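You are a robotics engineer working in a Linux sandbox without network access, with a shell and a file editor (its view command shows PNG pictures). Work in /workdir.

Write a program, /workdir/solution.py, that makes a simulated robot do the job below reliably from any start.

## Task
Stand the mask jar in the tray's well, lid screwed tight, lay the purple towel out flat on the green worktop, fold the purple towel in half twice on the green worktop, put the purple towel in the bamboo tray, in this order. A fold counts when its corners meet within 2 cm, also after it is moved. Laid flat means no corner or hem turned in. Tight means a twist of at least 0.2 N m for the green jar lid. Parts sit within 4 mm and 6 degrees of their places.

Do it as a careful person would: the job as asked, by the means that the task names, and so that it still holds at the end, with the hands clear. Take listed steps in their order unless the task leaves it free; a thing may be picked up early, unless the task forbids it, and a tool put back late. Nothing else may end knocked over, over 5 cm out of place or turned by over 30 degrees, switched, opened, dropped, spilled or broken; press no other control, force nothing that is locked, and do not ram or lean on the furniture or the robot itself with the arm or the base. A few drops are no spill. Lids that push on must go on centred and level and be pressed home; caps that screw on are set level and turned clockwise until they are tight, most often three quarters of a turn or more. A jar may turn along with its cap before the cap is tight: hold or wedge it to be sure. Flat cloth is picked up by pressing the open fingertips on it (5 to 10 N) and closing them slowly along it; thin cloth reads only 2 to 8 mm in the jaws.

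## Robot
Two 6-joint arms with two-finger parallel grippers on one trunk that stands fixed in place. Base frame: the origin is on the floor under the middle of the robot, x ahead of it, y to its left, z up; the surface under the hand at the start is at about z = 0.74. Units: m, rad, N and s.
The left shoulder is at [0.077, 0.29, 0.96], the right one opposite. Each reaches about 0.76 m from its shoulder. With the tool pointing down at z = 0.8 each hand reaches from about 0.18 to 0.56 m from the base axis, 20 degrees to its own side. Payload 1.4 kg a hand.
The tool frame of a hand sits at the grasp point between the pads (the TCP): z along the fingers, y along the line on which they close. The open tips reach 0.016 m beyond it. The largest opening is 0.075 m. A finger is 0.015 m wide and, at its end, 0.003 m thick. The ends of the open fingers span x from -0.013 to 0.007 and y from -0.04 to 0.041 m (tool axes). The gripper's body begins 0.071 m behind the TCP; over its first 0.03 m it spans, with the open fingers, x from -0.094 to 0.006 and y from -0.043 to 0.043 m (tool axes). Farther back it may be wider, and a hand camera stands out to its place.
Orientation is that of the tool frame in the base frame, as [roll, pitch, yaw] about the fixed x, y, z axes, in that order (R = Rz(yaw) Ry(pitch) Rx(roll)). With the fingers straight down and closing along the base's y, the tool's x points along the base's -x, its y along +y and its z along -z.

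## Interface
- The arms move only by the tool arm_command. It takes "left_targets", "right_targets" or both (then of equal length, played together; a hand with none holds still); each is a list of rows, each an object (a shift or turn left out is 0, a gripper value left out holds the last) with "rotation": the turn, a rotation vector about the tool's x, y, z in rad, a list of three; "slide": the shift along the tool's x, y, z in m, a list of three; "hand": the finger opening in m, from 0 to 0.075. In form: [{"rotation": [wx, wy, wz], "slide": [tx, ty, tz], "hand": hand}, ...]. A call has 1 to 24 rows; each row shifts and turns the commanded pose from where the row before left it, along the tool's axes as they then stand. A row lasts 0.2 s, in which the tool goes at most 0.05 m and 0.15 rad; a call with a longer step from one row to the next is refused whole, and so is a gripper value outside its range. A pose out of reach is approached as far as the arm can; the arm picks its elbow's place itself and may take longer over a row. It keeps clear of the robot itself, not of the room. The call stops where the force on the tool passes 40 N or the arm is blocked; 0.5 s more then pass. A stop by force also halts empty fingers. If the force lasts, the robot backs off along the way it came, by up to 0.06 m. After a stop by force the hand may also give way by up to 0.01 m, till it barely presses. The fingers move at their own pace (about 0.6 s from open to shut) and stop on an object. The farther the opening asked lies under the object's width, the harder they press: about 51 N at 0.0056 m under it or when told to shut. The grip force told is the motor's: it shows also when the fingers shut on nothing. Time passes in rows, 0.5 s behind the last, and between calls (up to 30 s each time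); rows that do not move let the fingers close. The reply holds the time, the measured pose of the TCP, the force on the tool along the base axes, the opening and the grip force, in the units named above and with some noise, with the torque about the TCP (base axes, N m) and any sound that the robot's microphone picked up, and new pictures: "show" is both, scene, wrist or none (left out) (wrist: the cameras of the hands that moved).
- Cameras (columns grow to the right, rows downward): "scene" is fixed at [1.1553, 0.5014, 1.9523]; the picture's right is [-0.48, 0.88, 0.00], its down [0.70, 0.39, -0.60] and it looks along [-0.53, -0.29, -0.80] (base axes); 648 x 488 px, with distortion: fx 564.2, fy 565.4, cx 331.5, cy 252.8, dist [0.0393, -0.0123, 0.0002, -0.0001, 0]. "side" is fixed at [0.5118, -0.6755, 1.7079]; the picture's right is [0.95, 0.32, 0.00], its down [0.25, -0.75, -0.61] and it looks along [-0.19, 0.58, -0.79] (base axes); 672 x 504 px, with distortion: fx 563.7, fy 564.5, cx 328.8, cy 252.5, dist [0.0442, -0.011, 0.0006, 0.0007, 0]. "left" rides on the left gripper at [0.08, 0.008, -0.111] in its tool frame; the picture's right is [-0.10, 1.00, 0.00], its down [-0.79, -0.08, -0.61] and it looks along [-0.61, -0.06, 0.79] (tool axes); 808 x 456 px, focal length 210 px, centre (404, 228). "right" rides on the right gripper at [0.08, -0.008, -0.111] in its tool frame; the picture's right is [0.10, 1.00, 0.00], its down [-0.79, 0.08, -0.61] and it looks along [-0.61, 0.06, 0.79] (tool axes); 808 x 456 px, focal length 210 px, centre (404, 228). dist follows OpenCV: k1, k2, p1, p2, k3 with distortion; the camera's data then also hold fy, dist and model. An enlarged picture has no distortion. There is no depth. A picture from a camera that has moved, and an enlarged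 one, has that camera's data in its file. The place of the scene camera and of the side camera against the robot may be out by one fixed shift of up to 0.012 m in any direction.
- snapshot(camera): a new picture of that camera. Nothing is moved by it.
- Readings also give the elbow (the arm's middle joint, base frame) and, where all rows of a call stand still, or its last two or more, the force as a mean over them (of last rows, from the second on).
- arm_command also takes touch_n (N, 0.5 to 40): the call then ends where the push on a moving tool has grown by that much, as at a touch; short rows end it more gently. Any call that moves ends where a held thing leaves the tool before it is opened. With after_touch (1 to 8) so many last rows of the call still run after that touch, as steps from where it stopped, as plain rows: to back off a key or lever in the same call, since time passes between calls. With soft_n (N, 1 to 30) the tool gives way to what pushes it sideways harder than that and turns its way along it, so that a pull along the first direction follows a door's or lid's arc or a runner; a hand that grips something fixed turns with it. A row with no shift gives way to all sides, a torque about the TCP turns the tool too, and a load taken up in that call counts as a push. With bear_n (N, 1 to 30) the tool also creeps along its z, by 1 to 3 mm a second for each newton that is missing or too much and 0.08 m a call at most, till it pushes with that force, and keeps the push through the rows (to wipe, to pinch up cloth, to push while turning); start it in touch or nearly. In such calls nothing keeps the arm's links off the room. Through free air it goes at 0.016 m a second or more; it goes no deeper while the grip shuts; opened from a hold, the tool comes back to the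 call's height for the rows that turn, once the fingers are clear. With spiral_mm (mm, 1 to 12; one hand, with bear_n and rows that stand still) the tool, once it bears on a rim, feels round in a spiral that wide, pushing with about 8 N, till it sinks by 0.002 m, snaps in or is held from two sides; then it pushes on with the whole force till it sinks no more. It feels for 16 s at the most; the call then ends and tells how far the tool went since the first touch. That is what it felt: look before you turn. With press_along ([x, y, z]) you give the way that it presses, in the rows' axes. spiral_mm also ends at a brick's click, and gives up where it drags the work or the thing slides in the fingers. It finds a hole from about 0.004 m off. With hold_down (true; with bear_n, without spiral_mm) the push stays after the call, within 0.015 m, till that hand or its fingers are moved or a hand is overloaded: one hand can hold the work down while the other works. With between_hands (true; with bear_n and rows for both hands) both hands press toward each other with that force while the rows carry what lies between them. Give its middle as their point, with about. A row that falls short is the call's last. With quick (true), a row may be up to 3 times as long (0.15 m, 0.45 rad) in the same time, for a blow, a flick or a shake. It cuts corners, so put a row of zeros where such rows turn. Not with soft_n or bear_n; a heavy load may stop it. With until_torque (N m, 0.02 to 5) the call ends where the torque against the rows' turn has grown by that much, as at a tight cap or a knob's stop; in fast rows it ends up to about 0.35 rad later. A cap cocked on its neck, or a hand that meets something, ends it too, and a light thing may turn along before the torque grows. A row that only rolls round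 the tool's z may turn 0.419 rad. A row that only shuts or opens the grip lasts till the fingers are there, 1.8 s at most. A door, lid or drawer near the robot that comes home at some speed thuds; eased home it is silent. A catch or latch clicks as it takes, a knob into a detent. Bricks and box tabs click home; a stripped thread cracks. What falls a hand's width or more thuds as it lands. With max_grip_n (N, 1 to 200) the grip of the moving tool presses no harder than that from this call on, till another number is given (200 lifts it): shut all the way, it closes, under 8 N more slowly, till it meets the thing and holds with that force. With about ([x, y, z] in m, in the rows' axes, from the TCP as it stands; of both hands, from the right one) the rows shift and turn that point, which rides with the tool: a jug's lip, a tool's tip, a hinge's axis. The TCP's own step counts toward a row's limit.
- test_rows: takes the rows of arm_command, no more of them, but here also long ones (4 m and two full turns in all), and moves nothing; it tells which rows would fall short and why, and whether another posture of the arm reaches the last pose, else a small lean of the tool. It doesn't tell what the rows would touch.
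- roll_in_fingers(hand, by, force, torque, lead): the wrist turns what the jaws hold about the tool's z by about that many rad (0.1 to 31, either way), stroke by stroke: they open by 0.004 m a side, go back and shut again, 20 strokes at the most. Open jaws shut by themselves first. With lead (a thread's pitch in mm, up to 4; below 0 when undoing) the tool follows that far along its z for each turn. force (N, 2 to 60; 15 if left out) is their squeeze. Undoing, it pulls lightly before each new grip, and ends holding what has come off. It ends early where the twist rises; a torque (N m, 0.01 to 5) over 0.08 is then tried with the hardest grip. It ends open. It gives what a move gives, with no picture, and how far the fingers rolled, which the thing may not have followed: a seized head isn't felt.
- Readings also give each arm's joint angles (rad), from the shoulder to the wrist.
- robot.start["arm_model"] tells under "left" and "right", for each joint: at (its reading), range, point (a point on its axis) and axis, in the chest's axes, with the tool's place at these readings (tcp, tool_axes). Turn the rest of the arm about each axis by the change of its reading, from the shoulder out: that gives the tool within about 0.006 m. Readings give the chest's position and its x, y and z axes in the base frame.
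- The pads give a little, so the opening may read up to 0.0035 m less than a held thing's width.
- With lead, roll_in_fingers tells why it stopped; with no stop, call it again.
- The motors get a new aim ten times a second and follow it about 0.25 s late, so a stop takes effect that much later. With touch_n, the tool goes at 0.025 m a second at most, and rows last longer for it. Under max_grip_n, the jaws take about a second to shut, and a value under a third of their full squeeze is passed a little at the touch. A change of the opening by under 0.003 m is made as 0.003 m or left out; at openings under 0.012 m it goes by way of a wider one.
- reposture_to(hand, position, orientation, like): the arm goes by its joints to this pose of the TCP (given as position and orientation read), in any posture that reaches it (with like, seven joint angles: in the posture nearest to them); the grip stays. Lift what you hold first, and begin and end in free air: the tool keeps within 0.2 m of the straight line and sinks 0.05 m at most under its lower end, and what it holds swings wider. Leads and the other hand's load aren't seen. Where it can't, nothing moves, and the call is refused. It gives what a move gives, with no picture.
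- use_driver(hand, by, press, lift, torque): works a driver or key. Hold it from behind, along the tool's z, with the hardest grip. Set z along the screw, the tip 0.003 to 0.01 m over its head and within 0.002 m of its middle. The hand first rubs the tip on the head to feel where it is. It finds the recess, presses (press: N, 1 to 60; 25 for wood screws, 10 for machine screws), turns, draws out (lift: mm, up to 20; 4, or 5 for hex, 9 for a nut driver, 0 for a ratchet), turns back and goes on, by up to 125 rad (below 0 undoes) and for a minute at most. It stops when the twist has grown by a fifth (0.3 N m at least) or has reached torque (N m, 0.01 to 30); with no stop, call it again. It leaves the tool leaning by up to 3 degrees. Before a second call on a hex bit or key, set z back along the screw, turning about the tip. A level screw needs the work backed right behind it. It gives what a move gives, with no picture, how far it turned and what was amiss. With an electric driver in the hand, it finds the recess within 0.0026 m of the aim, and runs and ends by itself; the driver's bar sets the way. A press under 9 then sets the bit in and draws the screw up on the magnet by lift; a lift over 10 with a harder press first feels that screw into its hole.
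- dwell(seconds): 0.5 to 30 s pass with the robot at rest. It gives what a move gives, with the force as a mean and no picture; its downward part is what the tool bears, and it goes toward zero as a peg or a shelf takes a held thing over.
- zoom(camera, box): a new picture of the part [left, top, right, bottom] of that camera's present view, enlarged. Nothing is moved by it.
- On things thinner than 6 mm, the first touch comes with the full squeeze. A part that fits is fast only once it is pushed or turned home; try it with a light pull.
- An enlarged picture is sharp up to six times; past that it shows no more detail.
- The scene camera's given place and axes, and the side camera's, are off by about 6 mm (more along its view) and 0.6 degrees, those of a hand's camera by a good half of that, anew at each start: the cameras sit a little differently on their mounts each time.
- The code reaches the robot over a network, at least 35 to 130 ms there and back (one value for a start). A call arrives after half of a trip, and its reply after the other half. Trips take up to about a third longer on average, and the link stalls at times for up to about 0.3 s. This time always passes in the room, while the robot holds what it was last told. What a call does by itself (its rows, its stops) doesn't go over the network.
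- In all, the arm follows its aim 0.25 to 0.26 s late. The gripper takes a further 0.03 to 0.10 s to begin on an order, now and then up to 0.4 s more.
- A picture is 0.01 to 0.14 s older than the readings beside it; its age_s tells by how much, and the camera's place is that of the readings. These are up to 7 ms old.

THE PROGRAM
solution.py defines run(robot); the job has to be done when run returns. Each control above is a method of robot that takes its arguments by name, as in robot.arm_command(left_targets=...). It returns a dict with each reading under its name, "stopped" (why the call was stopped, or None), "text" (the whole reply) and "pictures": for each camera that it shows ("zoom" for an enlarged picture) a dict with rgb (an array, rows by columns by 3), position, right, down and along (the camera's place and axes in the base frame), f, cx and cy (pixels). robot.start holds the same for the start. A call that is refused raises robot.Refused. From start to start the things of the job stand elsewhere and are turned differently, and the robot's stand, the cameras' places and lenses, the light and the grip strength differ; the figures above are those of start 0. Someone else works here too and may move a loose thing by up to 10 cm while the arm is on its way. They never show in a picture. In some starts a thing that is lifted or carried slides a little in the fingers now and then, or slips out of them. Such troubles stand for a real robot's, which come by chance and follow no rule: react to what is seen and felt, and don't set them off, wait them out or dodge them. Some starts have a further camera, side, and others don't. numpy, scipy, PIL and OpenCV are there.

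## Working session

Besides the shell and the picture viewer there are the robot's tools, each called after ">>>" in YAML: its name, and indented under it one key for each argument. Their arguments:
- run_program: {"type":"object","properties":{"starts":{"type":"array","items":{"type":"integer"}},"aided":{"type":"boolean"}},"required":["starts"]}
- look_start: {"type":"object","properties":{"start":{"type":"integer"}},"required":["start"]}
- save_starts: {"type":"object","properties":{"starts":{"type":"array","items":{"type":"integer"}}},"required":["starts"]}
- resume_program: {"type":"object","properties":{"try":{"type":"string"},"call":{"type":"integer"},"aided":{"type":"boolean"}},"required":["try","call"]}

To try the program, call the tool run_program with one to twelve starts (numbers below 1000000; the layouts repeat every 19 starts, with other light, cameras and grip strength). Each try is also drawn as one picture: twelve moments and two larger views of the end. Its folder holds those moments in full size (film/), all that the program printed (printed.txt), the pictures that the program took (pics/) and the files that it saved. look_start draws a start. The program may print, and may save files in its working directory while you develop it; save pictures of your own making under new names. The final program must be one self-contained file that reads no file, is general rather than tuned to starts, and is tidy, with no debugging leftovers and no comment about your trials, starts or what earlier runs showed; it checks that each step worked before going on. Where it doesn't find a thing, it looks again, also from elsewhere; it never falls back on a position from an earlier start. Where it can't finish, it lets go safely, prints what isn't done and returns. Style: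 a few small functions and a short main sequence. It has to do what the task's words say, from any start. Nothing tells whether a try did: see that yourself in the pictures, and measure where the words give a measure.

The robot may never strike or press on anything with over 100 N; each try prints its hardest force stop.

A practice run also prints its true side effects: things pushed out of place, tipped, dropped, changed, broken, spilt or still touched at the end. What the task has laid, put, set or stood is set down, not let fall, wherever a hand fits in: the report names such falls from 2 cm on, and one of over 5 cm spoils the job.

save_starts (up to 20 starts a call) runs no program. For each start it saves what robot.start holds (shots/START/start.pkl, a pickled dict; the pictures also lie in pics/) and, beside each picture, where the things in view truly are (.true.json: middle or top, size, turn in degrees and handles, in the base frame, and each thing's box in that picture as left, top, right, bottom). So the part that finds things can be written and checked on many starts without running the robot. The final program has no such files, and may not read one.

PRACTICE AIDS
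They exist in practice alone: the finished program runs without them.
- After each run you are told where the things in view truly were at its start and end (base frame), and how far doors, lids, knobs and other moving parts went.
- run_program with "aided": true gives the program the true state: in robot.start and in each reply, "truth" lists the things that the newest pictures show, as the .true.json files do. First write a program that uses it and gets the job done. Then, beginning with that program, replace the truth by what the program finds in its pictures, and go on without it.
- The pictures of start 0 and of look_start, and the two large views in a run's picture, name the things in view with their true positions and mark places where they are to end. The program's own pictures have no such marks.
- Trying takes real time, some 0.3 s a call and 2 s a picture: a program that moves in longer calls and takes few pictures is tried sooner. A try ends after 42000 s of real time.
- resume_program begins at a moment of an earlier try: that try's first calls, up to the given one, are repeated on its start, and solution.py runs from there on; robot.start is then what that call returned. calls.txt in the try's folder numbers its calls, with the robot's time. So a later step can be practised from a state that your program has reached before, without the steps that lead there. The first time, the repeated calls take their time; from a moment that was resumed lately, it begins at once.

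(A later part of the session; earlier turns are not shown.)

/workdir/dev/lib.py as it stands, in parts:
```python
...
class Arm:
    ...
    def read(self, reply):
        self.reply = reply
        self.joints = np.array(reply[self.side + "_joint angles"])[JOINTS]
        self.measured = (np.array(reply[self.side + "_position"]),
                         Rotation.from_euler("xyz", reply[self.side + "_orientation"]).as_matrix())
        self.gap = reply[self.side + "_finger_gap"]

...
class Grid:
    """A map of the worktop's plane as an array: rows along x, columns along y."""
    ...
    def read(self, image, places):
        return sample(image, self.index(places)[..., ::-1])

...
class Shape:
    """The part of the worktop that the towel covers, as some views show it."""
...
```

View /workdir/pics/m.png

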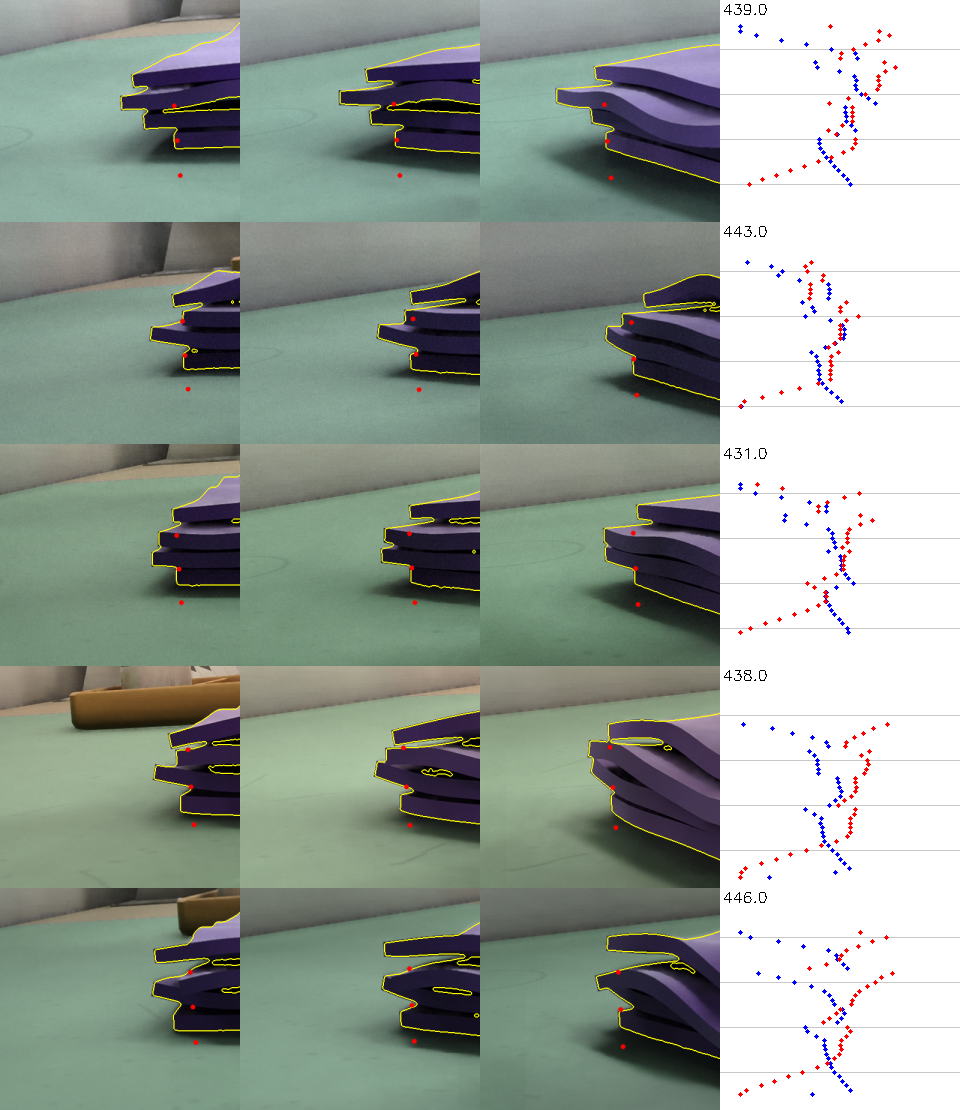

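```bash
cd /workdir/dev; ls; wc -l parts/*.py; diff -rq parts parts_147
```

```text
L.sh
ac.py
ac2.py
ac3.py
ac4.pkl
ac4.py
ba.py
bench.py
build.py
cal
cal1.py
cal2.py
cal3.py
ck.py
ck2.py
ck3.py
ck4.py
ck5.py
ck6.py
ck7.py
col.py
ds.pkl
ds.py
ds2.py
e2.py
e_.py
ed.py
exp1.py
exp10.py
exp11.py
exp12.py
exp13.py
exp14.py
exp15.py
exp16.py
exp17.py
exp18.py
exp19.py
exp2.py
exp20.py
exp21.py
exp22.py
exp23.py
exp24.py
exp25.py
exp26.py
exp27.py
exp28.py
exp3.py
exp30.py
exp31.py
exp32.py
exp33.py
exp34.py
exp35.py
exp36.py
exp37.py
exp38.py
exp39.py
exp4.py
exp40.py
exp41.py
exp42.py
exp43.py
exp44.py
exp45.py
exp46.py
exp47.py
exp48.py
exp49.py
exp5.py
exp50.py
exp51.py
exp52.py
exp53.py
exp54.py
exp55.py
exp56.py
exp57.py
exp58.py
exp59.py
exp6.py
exp60.py
exp61.py
exp62.py
exp63.py
exp64.py
exp65.py
exp66.py
exp67.py
exp68.py
exp69.py
exp7.py
exp70.py
exp71.py
exp72.py
exp73.py
exp74.py
exp75.py
exp76.py
exp77.py
exp78.py
exp79.py
exp8.py
exp80.py
exp81.py
exp82.py
exp83.py
exp84.py
exp85.py
exp9.py
f1.py
fit1.py
fit2.py
fit3.py
four_140.pkl
four_147.pkl
four_true.pkl
free_ba.py
fs.sh
ft.py
ft1.py
ft2.py
ft3.py
ft4.py
harness.py
hs.py
js.sh
kin.py
lay.py
lay2.py
lay3.py
lay4.py
lib.py
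lint.py
mc.py
mm.py
mo.py
mp.py
mr.py
mv.py
mz.py
ov.py
pairs.pkl
parts
parts_090
parts_093
parts_097
parts_102
parts_114
parts_119
parts_121
parts_130
parts_131
parts_132
parts_133
parts_136
parts_140
parts_145
parts_147
pf.py
probe1.py
probe2.py
probe3.py
q.py
queue.txt
r2.py
r3.py
r4.py
reach.py
sd.sh
sh.py
sq.py
t_.py
tcal.py
tik.py
tips.pkl
tips.py
ts.sh
tv.py
util.py
v1.py
v10.py
v11.py
v12.py
v13.py
v14.py
v15.py
v16.py
v17.py
v18.py
v19.py
v2.py
v20.py
v21.py
v22.py
v23.py
v24.py
v25.py
v26.py
v27.py
v28.py
v3.py
v30.py
v31.py
v32.py
v33.py
v34.py
v35.py
v36.py
v37.py
v38.py
v39.py
v4.py
v40.py
v41.py
v42.py
v43.py
v44.py
v45.py
v46.py
v47.py
v48.py
v49.py
v5.py
v50.py
v51.py
v6.py
v7.py
v8.py
v9.py
  324 parts/a_motion.py
  355 parts/b_vision.py
  151 parts/c_things.py
  449 parts/d_jar.py
  331 parts/e_towel.py
  361 parts/f_fold.py
    5 parts/z_trace.py
 1976 total
```

```bash
cd /workdir/dev; cat parts/f_fold.py
```

```text
# ---------------------------------------------------------------- folding the towel

ADVANCE = {"left": ([0.144, 0.149], [0.0085, 0.026]),       # how far the crease lies from the far edge,
           "right": ([0.1345, 0.149], [0.0, 0.025])}        # and how far the hand has to go on for that


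def find_corner(body, arm, point, way, height, reach=0.075):
    """Just where the corner is that points along a way and is expected within reach of a point."""
    view = look(body, arm, [at(point + 0.08 * corner, height) for corner in CORNERS])
    tip = Shape(body, [view], height, Grid(point - reach, point + reach, 0.0006)).tip(way)
    trace("corner", view, tip, height)
    if abs(tip - point).max() > 0.8 * reach:
        raise Failed("the towel isn't where it was seen")
    return tip


def ease(body, goals):
    """Brings the fingertips to their points, heights and axes, making up for how far the soft arms have stayed off."""
    poses = {arm: fingertips(*goal) for arm, goal in goals.items()}
    poses = {arm: [(place + arm.aimed[0] - arm.pose[0], axes)] for arm, (place, axes) in poses.items()}
    if body.move(poses, step=0.015, rest=2) or not all(map(holds_cloth, goals)):
        raise Failed("the towel was lost on the way")


def tips_place(arm):
    place, axes = arm.pose
    return (place + TIP * axes[:, 2])[:2]


def take_near_edge(body, shape):
    """Pinches both near corners, each with one finger on the worktop beside it.
    Gives how far to the left of the edge's middle each hand holds it."""
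    angle, _, tips, _ = shape.survey()
    left, near = toward(angle + np.pi / 2), dict(zip(body.arms, tips[[3, 0]]))
    axes = {arm: facing(angle - arm.sign * np.pi / 2, 0, arm.sign * 0.06) for arm in body.arms}
    inset = {arm: 0.006 * toward(angle) - arm.sign * 0.022 * left for arm in body.arms}
    body.travel({arm: fingertips(near[arm] + inset[arm], 0.06, axes[arm]) for arm in body.arms}, 0.1, hand=0.055, rest=2)
    near = {arm: find_corner(body, arm, near[arm], angle + arm.sign * 2.36, 0.006) for arm in body.arms}
    press_on(body, {arm: (near[arm] + inset[arm], axes[arm]) for arm in body.arms}, 0.055, 8)
    held = {arm: (tips_place(arm) - sum(near.values()) / 2) @ left for arm in body.arms}
    shut_on(body, body.arms)
    return held


def first_fold(body, shape):
    """Draws the towel nearer, and carries its near edge over till the crease has rolled to the middle.
    The upper half is set a little to the left, since the second fold will draw it to the right."""
    held, x, y = take_near_edge(body, shape), max(0.46, body.worktop.near + 0.2), shape.points[:, 1].mean()
    lead(body, {arm: [(point, height, facing(-arm.sign * np.pi / 2)) for point, height in (
        (tips_place(arm), 0.025), ([x - 0.2, y + held[arm]], 0.095))] for arm in body.arms}, rest=2)
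    far, behind = {arm: np.array([x, y + arm.sign * LENGTH / 2]) for arm in body.arms}, dict.fromkeys(body.arms, 0.052)
    for step in range(3):
        far = {arm: find_corner(body, arm, far[arm], arm.sign * 0.785, 0.005) for arm in body.arms}
        trace("far", tw(body))
        left = unit(far[body.left] - far[body.right])
        ahead, goals = left[::-1] * [1, -1], {}
        for arm in body.arms:
            if step:
                crease = find_corner(body, arm, far[arm] - WIDTH / 2 * ahead, arm.sign * 2.6, 0.006)
                trace("crease", (far[arm] - crease) @ ahead, behind[arm])
                behind[arm] -= np.interp((far[arm] - crease) @ ahead, *ADVANCE[arm.side])
            place = sum(far.values()) / 2 + (held[arm] + 0.0085 - arm.sign * 0.001) * left - behind[arm] * ahead
            goals[arm] = place, facing(heading(-arm.sign * left))
        if not step:
            lead(body, {arm: [(place - by * ahead, height, axes) for by, height in ((0.08, 0.089), (0.035, 0.068), (0.01, 0.05))]
                        for arm, (place, axes) in goals.items()}, step=0.02, rest=2)
        ease(body, {arm: (place, 0.045, axes) for arm, (place, axes) in goals.items()})
    trace("creases", far, ahead)
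    ease(body, {arm: (place + 0.009 * ahead, 0.029, axes) for arm, (place, axes) in goals.items()})
    trace("landed", *(tips_place(arm) - goals[arm][0] for arm in body.arms), tw(body))
    body.grip(body.arms, OPEN)
    trace("pairs", "open")
    body.move({arm: [shifted(arm.aimed, [*(0.04 * ahead), height]) for height in (0, 0.06)] for arm in body.arms}, step=0.015)
    trace("pairs", "FOLD1")


def from_above(body, corner, height):
    """The right hand's camera looks down on a corner of the towel, as steeply as the reach allows; gives its view and the shape in it."""
    poses = [in_front((at(corner + [past, 0], 0.14), facing())) for past in (0.08, 0.055, 0.03)]
    body.travel({body.right: next(filter(body.right.reaches, poses), poses[-1])}, rest=2)
    view = look(body, body.right, [at(corner + 0.05 * one, height) for one in CORNERS])
    return view, Shape(body, [view], height, Grid(corner - 0.05, corner + 0.05, 0.0006))


def strip_is_true(body, shape):
    """Whether the towel is folded in half, with its right corners meeting; the left ones are measured after the second fold.
    A strip on which one step after another has gone wrong is given up."""
    if body.mishaps > 3 or abs(shape.size() - STRIP).max() > 0.02:
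        return False
    angle = shape.rectangle((WIDTH / 2, LENGTH))[1]
    shape = from_above(body, shape.tip(angle - 0.785), 0.01)[1]
    trace("strip", shape.tip(angle - 0.3) - shape.tip(angle - 1.2))
    return norm(shape.tip(angle - 0.3) - shape.tip(angle - 1.2)) - 0.002 < MEET


def look_level(body, point, yaw, distance=0.21, height=0.04):
    """The left hand's camera looks toward a point from just over the worktop."""
    axes = facing(yaw, 0.87)
    body.travel({body.left: (at(point - distance * toward(yaw), 0.041) - axes @ CAMERA, axes)}, 0.07, hand=OPEN, rest=2)
    return look(body, body.left, [at(point + 0.035 * corner, level) for corner in CORNERS for level in (0, height)])


def foremost(view, y, low, high):
    """How far forward the cloth reaches between two heights, taking it to lie in the upright plane at y."""
    rays = view.rays(np.moveaxis(np.indices(view.rgb.shape[:2])[::-1], 0, -1))
    x, _, height = np.moveaxis(view.place + rays * (y - view.place[1]) / rays[..., 1:2] - TOP * UP, -1, 0)
    cloth = ndimage.binary_opening(is_towel(view) & view.clear, iterations=2)
    return max(x[largest(cloth & (low < height) & (height < high))], default=np.nan)


def shortfall(body, corner):
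    """How far the end in the right hand has to go forward to come down on a corner; nothing if they don't show together."""
    view = look_level(body, corner, -1.45, 0.25, 0.11)
    short = foremost(view, corner[1], -0.02, 0.016) - foremost(view, tips_place(body.right)[1], 0.058, 0.15) - 0.004
    trace("beyond", -0.004 - short, view)
    return short if abs(short) < 0.04 else 0.0


def take_end(body, shape):
    """The right hand pinches the strip's right end, with one finger on the worktop beside it."""
    arm, angle = body.right, shape.rectangle((WIDTH / 2, LENGTH))[1]
    corner, inset = shape.tip(angle - 1.1), 0.005 * toward(angle + np.pi / 2) - 0.055 * toward(angle)
    axes = facing(angle, 0.15, 0.1)
    body.travel({arm: fingertips(corner + inset, 0.07, axes)}, 0.1, hand=OPEN, rest=2)
    pinch(body, {arm: (find_corner(body, arm, corner, angle - 1.25, 0.007) + inset, axes)}, OPEN, 11, layers=2)


def turn_over(body, goal):
    axes = facing(0, 0.15)
    lead(body, {body.right: [(goal - [0, by], height, axes) for by, height in ((0.05, 0.094), (0.012, 0.055))]}, step=0.02, rest=2)


def land(body, goal):
    """Lowers the turned end, and opens the upper finger: the end uncurls and leans on the lower one."""
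    arm, axes = body.right, facing(0, 0.15, -0.7)
    lead(body, {arm: [(goal - [0, 0.008], 0.036, axes)]}, step=0.02, rest=2)
    for height in 0.031, 0.026:
        ease(body, {arm: (goal, height, axes)})
    trace("landed", tips_place(arm) - goal, goal)
    body.go(arm, shifted(arm.aimed, -0.018 * axes[:, 1]), step=0.006, hand=(0.012, 0.05), rest=2)
    trace("stack", "open")


def second_fold(body, shape):
    """The right hand draws the strip toward itself and turns its end over. Pinched up, that end is curled;
    so it is let uncurl and taken again, and then laid on the other end while the left hand's camera watches."""
    take_end(body, shape)
    arm, axes = body.right, facing(0, 0.15)
    x, rim = tips_place(arm)[0], body.tray.middle[1] + 0.095
    lead(body, {arm: [(tips_place(arm), 0.025, axes), ([x, rim], 0.115, axes), ([x, rim - 0.05], 0.175, axes),
                      ([x, rim + 0.1], 0.14, axes)]}, rest=2)
    corner = find_corner(body, arm, np.array([x + 0.045, rim + 0.255]), 0.785, 0.013)
    goal = corner - [0.06, 0.05]
    turn_over(body, goal)
    land(body, goal)
    body.go(arm, shifted(arm.aimed, 0.018 * arm.aimed[1][:, 1]), step=0.006, hand=(0.05, 0.014), rest=0)
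    shut_on(body, [arm])
    ease(body, {arm: (goal, 0.055, axes)})
    corner = find_corner(body, arm, corner, 1.1, 0.013, 0.035)
    for step in range(2):
        length = (corner - find_corner(body, arm, corner - [0, LENGTH / 2], -1.2, 0.015))[1]
        trace("crease2", length, goal - corner, tw(body))
        goal = goal + [0.6 * shortfall(body, corner) if step else 0, np.clip(1.7 * (length - 0.2185), 0, 0.03)]
        ease(body, {arm: (goal, 0.055, axes)})
    trace("creases2", corner)
    body.go(body.left, shifted(body.left.aimed, [0, 0.1, 0.06]), rest=0)
    land(body, goal + [0, 0.012])
    body.go(arm, shifted(arm.aimed, [0, 0.04, 0.005]), shifted(arm.aimed, [0, 0.05, 0.06]), step=0.015)
    trace("stack", "FOLD2")
    return corner


def stacked_corners(body, point):
    """Where the folded towel's four corners lie, and how unsure each is. Three level views give the cloth's
    foremost point at each height; at the end of a layer, that point stays the same over a few millimetres."""
    rest(body, [body.right])
    views = [look_level(body, point, yaw) for yaw in (-1.2, -0.8, -0.4)]
    masks = [largest(ndimage.median_filter(view.tint[..., 1] < -0.27, 5)) for view in views]
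    grid, tips = Grid(point - 0.04, point + 0.04, 0.0005), np.full((41, 2), np.nan)
    for level in range(40):
        solid = grid.points[np.min([grid.warp(view, mask, level / 1000) for view, mask in zip(views, masks)], axis=0) > 0.5]
        if len(solid):
            tips[level] = solid[solid.sum(1) > solid.sum(1).max() - 0.0014].mean(0)
    flaws = np.convolve(np.fmin(norm(np.diff(tips, axis=0)), 0.003), [1, 1])
    levels = min(([a, b, c, d] for a in range(1, 6) for b in range(a + 4, 13) for c in range(b + 4, 30) for d in range(c + 5, 40)),
                 key=lambda four: flaws[four].sum())
    trace("four", views, point, tips[levels], levels)
    return tips[levels], flaws[levels]


def corners_meet(body, point):
    """Whether the four corners meet at a point, with something to spare for the move; a little less each time the towel is folded anew.
    If the lowest that shows lies beyond the point, the upper layers hang over the lower ones and hide them."""
    corners, flaws = stacked_corners(body, point)
    apart, spare = norm(corners[:, None] - corners).max(), 0.92 ** body.foldings
    trace("meet", apart, np.ptp(corners[:, 1]), flaws[1:].sum(), spare, corners[0] - point)
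    seen = corners[0, 1] < point[1] + 0.009 / spare and flaws[1:].sum() < 0.0045 / spare
    return seen and apart < MEET - 0.004 * spare and np.ptp(corners[:, 1]) < MEET - 0.007 * spare


def unfold(body, corner):
    """Takes the two uppermost corners of the folded towel, one after the other, and lays it out by them."""
    rest(body)
    point, axes = corner - 0.026, facing(-np.pi / 4)
    pinch_top(body, body.right, point, axes, 0.032, layers=5)
    lead(body, {body.right: [(point - 0.03, 0.08, axes), (point - [0.09, 0.17], 0.08, facing())]})
    trace("shot")
    pinch_top(body, body.left, point + 0.004, axes, 0.038, layers=5)
    lay_out(body, 0.21, 1, 0.9)


# ---------------------------------------------------------------- putting the towel in the tray

DRAWING = [(0.16, 0.06), (0.12, 0.073), (0.06, 0.077), (0.02, 0.07),
           (-0.032, 0.035)]         # the hand's way into the tray: how far left of its middle, and how high


def shove(body, start, goal, yaws, layers=4):
    """Presses on the folded towel and slides it from one point and yaw to another."""
    arm = body.right
    press_on(body, {arm: (start, facing(yaws[0]))}, OPEN, 5, layers)
    body.go(arm, *(pressing(arm, point, facing(yaw), 5, layers) for point, yaw in zip(np.linspace(start, goal, 5), np.linspace(*yaws, 5))),
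            step=0.02)
    body.go(arm, raised(arm.aimed, 0.08))
    trace("stack", "SHOVED")


def draw_into_tray(body, middle):
    """Takes the folded towel by its closed side and draws it over the rim."""
    arm, tray, angle = body.right, body.tray, body.closed + np.pi / 2
    point = middle + (PACKET[0] / 2 - 0.021) * toward(body.closed) - 0.03 * toward(angle)
    pinch(body, {arm: (point, facing(angle, 0, 0.15))}, OPEN, 12, layers=2)
    goal = tray.hollow - 0.018 * tray.along
    way = [(goal + by * tray.left, height, facing(tray.angle - 0.12)) for by, height in DRAWING]
    lead(body, {arm: [(point, 0.025, facing(angle)), *way]}, step=0.02, rest=2)
    trace("drawn", arm)
    body.grip([arm], OPEN)
    body.go(arm, *(shifted(arm.aimed, [*(-0.03 * tray.left), height]) for height in (0.012, 0.08)), step=0.015)
    trace("stack", "END")


def square_against_wall(body, shape):
    """Crossing the rim draws the lower layers out; the wall beside the open side pushes them back."""
    tray = body.tray
    point, gap = shape.points.mean(0) - 0.02 * tray.left, HOLLOW[1] / 2 - ((shape.outline - tray.hollow) @ tray.left).max()
    body.squarings += 1
    shove(body, point, point + (gap + 0.03) * tray.left, [tray.angle + np.pi / 2] * 2, layers=6)


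def setback(view, shape, tip, way, band):
    """How far along a way from a tip the last edge of a layer crosses a band. Each edge shows as a line along which its shadow ends."""
    light = np.log(shape.grid.warp(view, view.rgb.sum(2), 0.028) + 1)
    rise = np.dstack([ndimage.gaussian_filter(light, 1.5, order) for order in ((1, 0), (0, 1))]) @ way
    rise *= ndimage.binary_erosion(shape.mask, iterations=5)
    line, steps = np.linspace(*band, 30), np.arange(0, 0.035, 0.0005)
    lines = np.array([tip + line + np.outer(norm(line), slant * way) for slant in np.arange(-0.5, 0.5, 0.02)])
    rises = np.array([shape.grid.read(rise, lines + step * way).mean(1).max() for step in steps])
    trace("rises", rises)
    return steps[(rises > 0.045) & (rises == ndimage.maximum_filter1d(rises, 15))].max(initial=0)


def corners_still_meet(body, shape):
    """Whether the corners that show from above meet, with the folded towel in the tray."""
    tray = body.tray
    view, shape = from_above(body, shape.tip(tray.angle + 2.36), 0.022)
    nearest, leftmost = shape.tip(tray.angle + 2.79), shape.tip(tray.angle + 1.82)
    ahead = setback(view, shape, nearest, tray.along, np.outer([0.008, 0.04], -tray.left)) + 0.0025
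    aside = setback(view, shape, nearest, -tray.left, np.outer([0.0035, 0.0075], tray.along))
    trace("stair", view, nearest - leftmost, ahead, aside)
    return np.hypot(max(ahead, (leftmost - nearest) @ tray.along), aside + (leftmost - nearest) @ tray.left) < MEET


def stow_step(body, shape):
    """Takes the next step in putting the folded towel in the tray; gives whether it lies there."""
    tray, (corners, angle) = body.tray, shape.rectangle(PACKET)
    middle, beside = corners.mean(0), tray.hollow + 0.24 * tray.left
    body.closed += wrap(2 * (angle - body.closed)) / 2
    swing = wrap(tray.angle - np.pi / 2 - body.closed)
    over = (abs((shape.outline - tray.hollow) @ np.c_[tray.along, tray.left]) - HOLLOW / 2).max()
    trace("stow", over, shape.size(), swing)
    if over < 0.007 and body.squarings < (1 if shape.size()[0] < 0.141 else 2):
        square_against_wall(body, shape)
    elif over < 0.007:
        if corners_still_meet(body, shape):
            return True
        print("The corners have come apart: the towel is folded anew.")
        body.folds = 0
    elif norm(middle - tray.hollow) < 0.06:
        shove(body, middle, tray.hollow, (0, swing), layers=6)
    elif tray.outside(shape.outline).min() < -0.01:
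        body.folds = 0
    elif norm(middle - beside) < 0.03 and abs(swing) < 0.2:
        draw_into_tray(body, middle)
    else:
        shove(body, middle, beside, (np.pi / 4 - swing / 2, np.pi / 4 + swing / 2))
        body.closed += swing
    return False


# ---------------------------------------------------------------- the job

def towel_step(body):
    """Looks how the towel lies and takes the next step; gives whether it lies in the tray, folded twice."""
    shape = see_towel(body, (0.004, 0.008, 0.015)[body.folds])
    if body.folds and not (strip_is_true(body, shape) if body.folds == 1 else abs(shape.size() - PACKET).max() < 0.04):
        print("The fold is not true: the towel is spread out again.")
        trace("REDO", shape.size())
        body.folds = 0
    if body.folds == 2:
        return stow_step(body, shape)
    if body.folds == 1:
        corner = second_fold(body, shape)
        body.folds, body.closed, body.squarings = 2 if corners_meet(body, corner) else 0, np.pi, 0
        if not body.folds:
            print("The corners don't meet closely enough: the towel is folded anew.")
            unfold(body, corner)
    elif lies_flat(body, shape):
        trace("FLAT")
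        first_fold(body, shape)
        body.folds, body.tried, body.foldings = 1, [], body.foldings + 1
    else:
        spread_step(body, shape)
    return False


def persist(body, step, tidy, times):
    """Repeats a step till it says that its part of the job is done; gives whether it did."""
    body.troubled, body.mishaps = False, 0
    for _ in range(times):
        try:
            if body.mishaps:
                tidy(body)
            if step(body):
                rest(body)
                return True
            body.mishaps = 0
        except (Failed, body.robot.Refused, ValueError, IndexError, cv2.error) as mishap:
            print("Trying again:", mishap)
            trace("FAILED", mishap)
            body.troubled, body.mishaps, body.searching = True, body.mishaps + 1, isinstance(mishap, Missing)
    with suppress(Failed, body.robot.Refused):
        tidy(body)
        rest(body)
    return False


PARTS = [("finding the worktop and the tray", survey, rest, 3),
         ("screwing the lid tight and standing the jar in the well", jar_step, put_back, 16),
         ("laying the towel flat, folding it twice and putting it in the tray", towel_step, lay_down, 80),
         ("making sure that the jar still stands in the well", jar_step, put_back, 5)]


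def run(robot):
    body = Body(robot)
    for number, (_, *how) in enumerate(PARTS):
        if not persist(body, *how):
            print("Not done:", "; ".join(part[0] for part in PARTS[number:]))
            return
    print("The closed jar stands in the well, and the folded towel lies in the tray.")
```

```bash
cd /workdir/dev; cat v51.py; cat v50.py; cat build.py
```

```text
from v45 import *
ims=[];A=[]
for d in sorted(glob.glob('/workdir/runs/14[07]_start*')):
    try: arms,w=arms_of(d)
    except Failed: continue
    fs=sorted(glob.glob(d+'/pics/*zoom.json'),key=lambda f:int(os.path.basename(f).split('_')[0]));out=[]
    for f in fs:
        j=json.load(open(f));n=int(os.path.basename(f).split('_')[0])
        if n>200 and os.path.exists(f'{d}/pics/{n-1:03d}_right.png') and abs(j['position'][2]-.99)<.016 and j['along'][0]>.5 and j['position'][0]>.38 and j['position'][1]>w.right+.22:
            v=load(f[:-4]+'png',arms[1]);r=v.rays(np.array(v.rgb.shape[1::-1])/2);c=(v.place+r*(TOP+.01-v.place[2])/r[2])[:2]
            class B: worktop=w
            sh=Shape(B,[v],.01,Grid(c-.05,c+.05,.0006));g=(sh.tip(-.3)-sh.tip(-1.2))*1e3;out.append('%d:%s %.0f'%(n,np.round(g).astype(int),norm(g)));A.append(norm(g))
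            if norm(g)>17.5:
                I=np.ascontiguousarray(cv2.resize(v.rgb[::-1,::-1,::-1][80:380,204:604],(240,180)));cv2.putText(I,f'{d[-3:]} {n} {norm(g):.0f}',(4,16),0,.55,(0,255,255),1);ims.append(I)
    print(d[-3:],open(d+'/printed.txt').read().count('not true'),*out,sep=' | ')
print(np.percentile(A,[10,25,50,75,90]).round(1),len(A))
while len(ims)%5: ims.append(ims[0]*0)
cv2.imwrite('/workdir/pics/m.png',np.vstack([np.hstack(ims[i:i+5]) for i in range(0,len(ims),5)]))
import pickle,numpy as np
from lib import norm
D=pickle.load(open('four_true.pkl','rb'))
def combos(A,wide):
    return np.array([[a,b,c,d] for a in A for b in (range(a+4,a+10) if wide else range(a+4,13)) for c in range(b+4,30) for d in range(c+5,40)])+6
OLD,NEW=combos(range(1,6),0),combos(range(-3,11),1)
def pick(tips,C):
    fl=np.convolve(np.fmin(norm(np.diff(tips,axis=0)),.003),[1,1]);L=C[fl[C].sum(1).argmin()];return tips[L],fl[L],L-6
sp=lambda c:norm(c[:,None,:2]-c[:,:2]).max()*1e3
def acc(c,fl,p,spare=.92): return c[0,1]<p[1]+.009/spare and fl[1:].sum()<.0045/spare and sp(c)<20-4*spare and np.ptp(c[:,1])<.02-.007*spare
def err(c,T): e=(c-T[:,:2])*1e3;return norm(e-np.median(e,0)).max()
if __name__=='__main__':
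  for name,p,T,tp in D:
    c,fl,L=pick(tp[0,0],OLD)
    best=min(tp,key=lambda o:pick(tp[o],NEW)[1].sum()+.0002*np.abs(o).sum());c2,fl2,L2=pick(tp[best],NEW)
    good=sp(T)<16.3 and np.ptp(T[:,1])<.0136
    if err(c,T)>3 or err(c2,T)>3 or acc(c,fl,p)!=good or acc(c2,fl2,p)!=good:
        print(name[9:],'true %.0f %d'%(sp(T),good),'| old',L,'e%.0f f%.1f'%(err(c,T),fl[1:].sum()*1e3),int(acc(c,fl,p)),'| new',best,L2,'e%.0f f%.1f'%(err(c2,T),fl2[1:].sum()*1e3),int(acc(c2,fl2,p)),np.round((T[:,2]-.74)*1e3).astype(int))
  print(len(D),sum(sp(T)<16.3 and np.ptp(T[:,1])<.0136 for _,_,T,_ in D))
import sys,glob,re
files=sorted(glob.glob('/workdir/dev/parts/*.py'))
src=''.join(open(f).read() for f in files)
open('/workdir/dev/lib.py','w').write(src)
if sys.argv[1:]==['final']:
    s=re.sub(r'^ +trace\(.*\)\n','',''.join(open(f).read() for f in files[:-1]),flags=re.M)
    assert 'trace' not in s and 'P2' not in s;compile(s,'s','exec')
    open('/workdir/solution.py','w').write(s)
elif len(sys.argv)>1:
    open('/workdir/solution.py','w').write(src+''.join(open('/workdir/dev/'+f).read() for f in sys.argv[1:]))
```

```bash
cd /workdir/runs; for d in 147_*; do echo $d; sort $d/printed.txt | uniq -c | sort -rn | head -8; done
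```

```text
147_start436
      8 Trying again: the fingers missed the towel
      4 The fold is not true: the towel is spread out again.
      4 The corners don't meet closely enough: the towel is folded anew.
      3 Trying again: the towel was lost on the way
      2 The corners have come apart: the towel is folded anew.
      1 Trying again: the towel was not found
      1 Not done: laying the towel flat, folding it twice and putting it in the tray; making sure that the jar still stands in the well
147_start437
      2 Trying again: a hand was stopped over the towel
      1 The corners don't meet closely enough: the towel is folded anew.
      1 The closed jar stands in the well, and the folded towel lies in the tray.
147_start438
      1 The corners don't meet closely enough: the towel is folded anew.
      1 The closed jar stands in the well, and the folded towel lies in the tray.
147_start439
      4 Trying again: the fingers missed the towel
      3 The corners don't meet closely enough: the towel is folded anew.
      2 Trying again: the towel was lost on the way
      1 Trying again: the towel was not found
      1 The fold is not true: the towel is spread out again.
      1 The closed jar stands in the well, and the folded towel lies in the tray.
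147_start440
      1 The corners don't meet closely enough: the towel is folded anew.
      1 The closed jar stands in the well, and the folded towel lies in the tray.
147_start441
      1 The fold is not true: the towel is spread out again.
      1 The corners have come apart: the towel is folded anew.
      1 The corners don't meet closely enough: the towel is folded anew.
      1 The closed jar stands in the well, and the folded towel lies in the tray.
147_start442
      2 The corners don't meet closely enough: the towel is folded anew.
      1 Trying again: the fingers missed the towel
      1 The closed jar stands in the well, and the folded towel lies in the tray.
147_start443
      1 The closed jar stands in the well, and the folded towel lies in the tray.
147_start444
      1 The closed jar stands in the well, and the folded towel lies in the tray.
147_start445
      1 The closed jar stands in the well, and the folded towel lies in the tray.
147_start446
      3 The corners don't meet closely enough: the towel is folded anew.
      1 The closed jar stands in the well, and the folded towel lies in the tray.
147_start447
      1 The closed jar stands in the well, and the folded towel lies in the tray.
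```

```bash
cd /workdir/dev; python3 - <<'E'
s=open('v51.py').read()
s=s.replace("            sh=Shape(B,[v],.01,Grid(c-.05,c+.05,.0006));g=","            try: sh=Shape(B,[v],.01,Grid(c-.05,c+.05,.0006))\n            except Exception: continue\n            g=")
open('v51.py','w').write(s)
E
python3 v51.py 2>&1 | tail -30
```

```text
424 | 0
425 | 0
426 | 1
428 | 0
429 | 0 | 321:[ 6 16] 17
430 | 0
431 | 0
432 | 0
433 | 0
434 | 0
435 | 0
436 | 4 | 441:[14 15] 21 | 682:[ 7 19] 20 | 839:[ 9 12] 15 | 1136:[14 21] 25 | 1222:[10 15] 18 | 1392:[12 19] 23 | 1626:[12 14] 18 | 2045:[2 1] 2 | 2259:[10 13] 16
437 | 0 | 283:[ 6 12] 14 | 493:[15 16] 22
438 | 0 | 357:[ 8 14] 16 | 552:[12 12] 17
439 | 1 | 332:[18 27] 32 | 465:[3 6] 7 | 686:[ 9 16] 18 | 1013:[ 8 10] 13 | 1230:[ 9 13] 16
440 | 0 | 391:[12 17] 21 | 530:[10 15] 18
441 | 1 | 332:[13 13] 19 | 498:[12 20] 23 | 587:[11 17] 20 | 742:[12 17] 21
442 | 0 | 397:[12 15] 19 | 554:[13 14] 20 | 714:[10 13] 16
443 | 0 | 306:[1 1] 2
444 | 0 | 353:[1 1] 1
445 | 0 | 294:[ 9 14] 16
446 | 0 | 323:[ 8 18] 20 | 465:[11 11] 15 | 629:[ 7 11] 13 | 766:[ 6 11] 12
447 | 0 | 272:[10 10] 14
[ 9.7 14.6 17.6 20.3 22.3] 36
```

```bash
cd /workdir/dev; cat v47.py; python3 v47.py 2>&1 | cut -c1-170 | tail -45
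```

```text
from v45 import *
TRUE={437:9.1,438:14.2,439:14,440:14,441:17,442:15.5,443:20.6,444:16.6,445:10.2,446:17.5,447:16.4}
ims=[]
for d in sorted(glob.glob('/workdir/runs/147_start*')):
    arms,w=arms_of(d)
    fs=sorted(glob.glob(d+'/pics/*zoom.json'),key=lambda f:int(os.path.basename(f).split('_')[0]))
    for f in fs:
        j=json.load(open(f));n=int(os.path.basename(f).split('_')[0])
        if n>250 and j['position'][1]<w.right+.25 and j['position'][0]<w.near+.22:
            v=load(f[:-4]+'png',arms[1]);r=v.rays(np.array(v.rgb.shape[1::-1])/2);c=(v.place+r*(TOP+.022-v.place[2])/r[2])[:2]
            class T: angle=0;along,left=np.eye(2)
            class B: tray=T;worktop=w
            sh=Shape(B,[v],.022,Grid(c-.05,c+.05,.0006));lib.from_above=lambda *a:(v,sh);L={}
            lib.trace=lambda t,*a:L.__setitem__(t,a)
            ok=corners_still_meet(B,sh);_,nl,a,b=L['stair'];m=np.hypot(max(a,-nl[0]),b-nl[1])*1e3
            print(d[-3:],n,np.round(-nl*1e3,1),'ahead %.1f aside %.1f -> %.1f'%(a*1e3,b*1e3,m),'true',TRUE.get(int(d[-3:])) if f==fs[-1] else '')
            I=np.ascontiguousarray(cv2.resize(v.rgb[::-1,::-1,::-1][40:340,250:650],(320,240)));cv2.putText(I,f'{d[-3:]} {n} {m:.0f}',(4,16),0,.55,(0,255,255),1);ims.append(I)
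while len(ims)%4: ims.append(ims[0]*0)
cv2.imwrite('/workdir/pics/m.png',np.vstack([np.hstack(ims[i:i+4]) for i in range(0,len(ims),4)]))
437 252 [1.5 1. ] ahead 2.5 aside 0.0 -> 2.7 true 
437 570 [2.6 2.1] ahead 10.5 aside 0.5 -> 10.8 true 9.1
438 628 [7.  2.7] ahead 14.0 aside 1.0 -> 14.5 true 14.2
439 293 [1.5 1. ] ahead 2.5 aside 0.0 -> 2.7 true 
439 302 [1.5 1. ] ahead 2.5 aside 0.0 -> 2.7 true 
439 657 [1.5 1. ] ahead 2.5 aside 0.0 -> 2.7 true 
439 984 [1.5 1. ] ahead 2.5 aside 0.0 -> 2.7 true 
439 1305 [2.9 2.1] ahead 15.0 aside 0.0 -> 15.2 true 14
440 492 [1.5 1. ] ahead 2.5 aside 0.0 -> 2.7 true 
440 500 [1.5 1. ] ahead 2.5 aside 0.0 -> 2.7 true 
440 506 [1.5 1. ] ahead 2.5 aside 0.0 -> 2.7 true 
440 510 [1.8 1.3] ahead 2.5 aside 0.0 -> 2.8 true 
440 515 [1.5 1. ] ahead 2.5 aside 0.0 -> 2.7 true 
440 519 [1.9 1.7] ahead 2.5 aside 0.0 -> 3.0 true 
440 606 [2.6 1.3] ahead 14.0 aside 1.0 -> 14.2 true 14
441 294 [1.5 1. ] ahead 2.5 aside 0.0 -> 2.7 true 
441 302 [1.5 1. ] ahead 2.5 aside 0.0 -> 2.7 true 
441 308 [1.5 1. ] ahead 2.5 aside 0.0 -> 2.7 true 
441 312 [1.5 1. ] ahead 2.5 aside 0.0 -> 2.7 true 
441 317 [2.6 1.3] ahead 2.5 aside 0.0 -> 2.9 true 
441 322 [1.5 1. ] ahead 2.5 aside 0.0 -> 2.7 true 
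441 549 [1.7 1.2] ahead 2.5 aside 0.0 -> 2.8 true 
441 557 [1.5 1. ] ahead 2.5 aside 0.0 -> 2.7 true 
441 563 [1.5 1. ] ahead 2.5 aside 0.0 -> 2.7 true 
441 567 [1.5 1. ] ahead 2.5 aside 0.0 -> 2.7 true 
441 572 [1.5 1. ] ahead 2.5 aside 0.0 -> 2.7 true 
441 576 [1.6 1.4] ahead 2.5 aside 0.0 -> 2.8 true 
441 663 [8.2 9.2] ahead 17.0 aside 2.0 -> 20.4 true 
441 704 [1.5 1. ] ahead 2.5 aside 0.0 -> 2.7 true 
441 712 [1.5 1. ] ahead 2.5 aside 0.0 -> 2.7 true 
441 818 [5.8 5.1] ahead 18.5 aside 0.0 -> 19.2 true 17
442 676 [1.5 1. ] ahead 2.5 aside 0.0 -> 2.7 true 
442 790 [13.3  4.6] ahead 18.0 aside 1.0 -> 18.9 true 15.5
443 276 [1.5 1. ] ahead 2.5 aside 0.0 -> 2.7 true 
443 385 [1.5 1. ] ahead 15.5 aside 12.0 -> 20.3 true 20.6
444 315 [1.5 1. ] ahead 2.5 aside 0.0 -> 2.7 true 
444 323 [1.5 1. ] ahead 2.5 aside 0.0 -> 2.7 true 
444 439 [3.6 1.8] ahead 17.5 aside 6.0 -> 19.2 true 16.6
445 256 [1.4 0.8] ahead 2.5 aside 0.0 -> 2.6 true 
445 264 [1.5 1. ] ahead 2.5 aside 0.0 -> 2.7 true 
445 374 [7.2 3.4] ahead 11.5 aside 0.0 -> 12.0 true 10.2
446 729 [1.7 1. ] ahead 2.5 aside 0.0 -> 2.7 true 
446 737 [1.5 1. ] ahead 2.5 aside 0.0 -> 2.7 true 
446 843 [10.6  3.6] ahead 18.5 aside 2.0 -> 19.3 true 17.5
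447 352 [14.6 10.8] ahead 14.5 aside 2.0 -> 19.4 true 16.4
```

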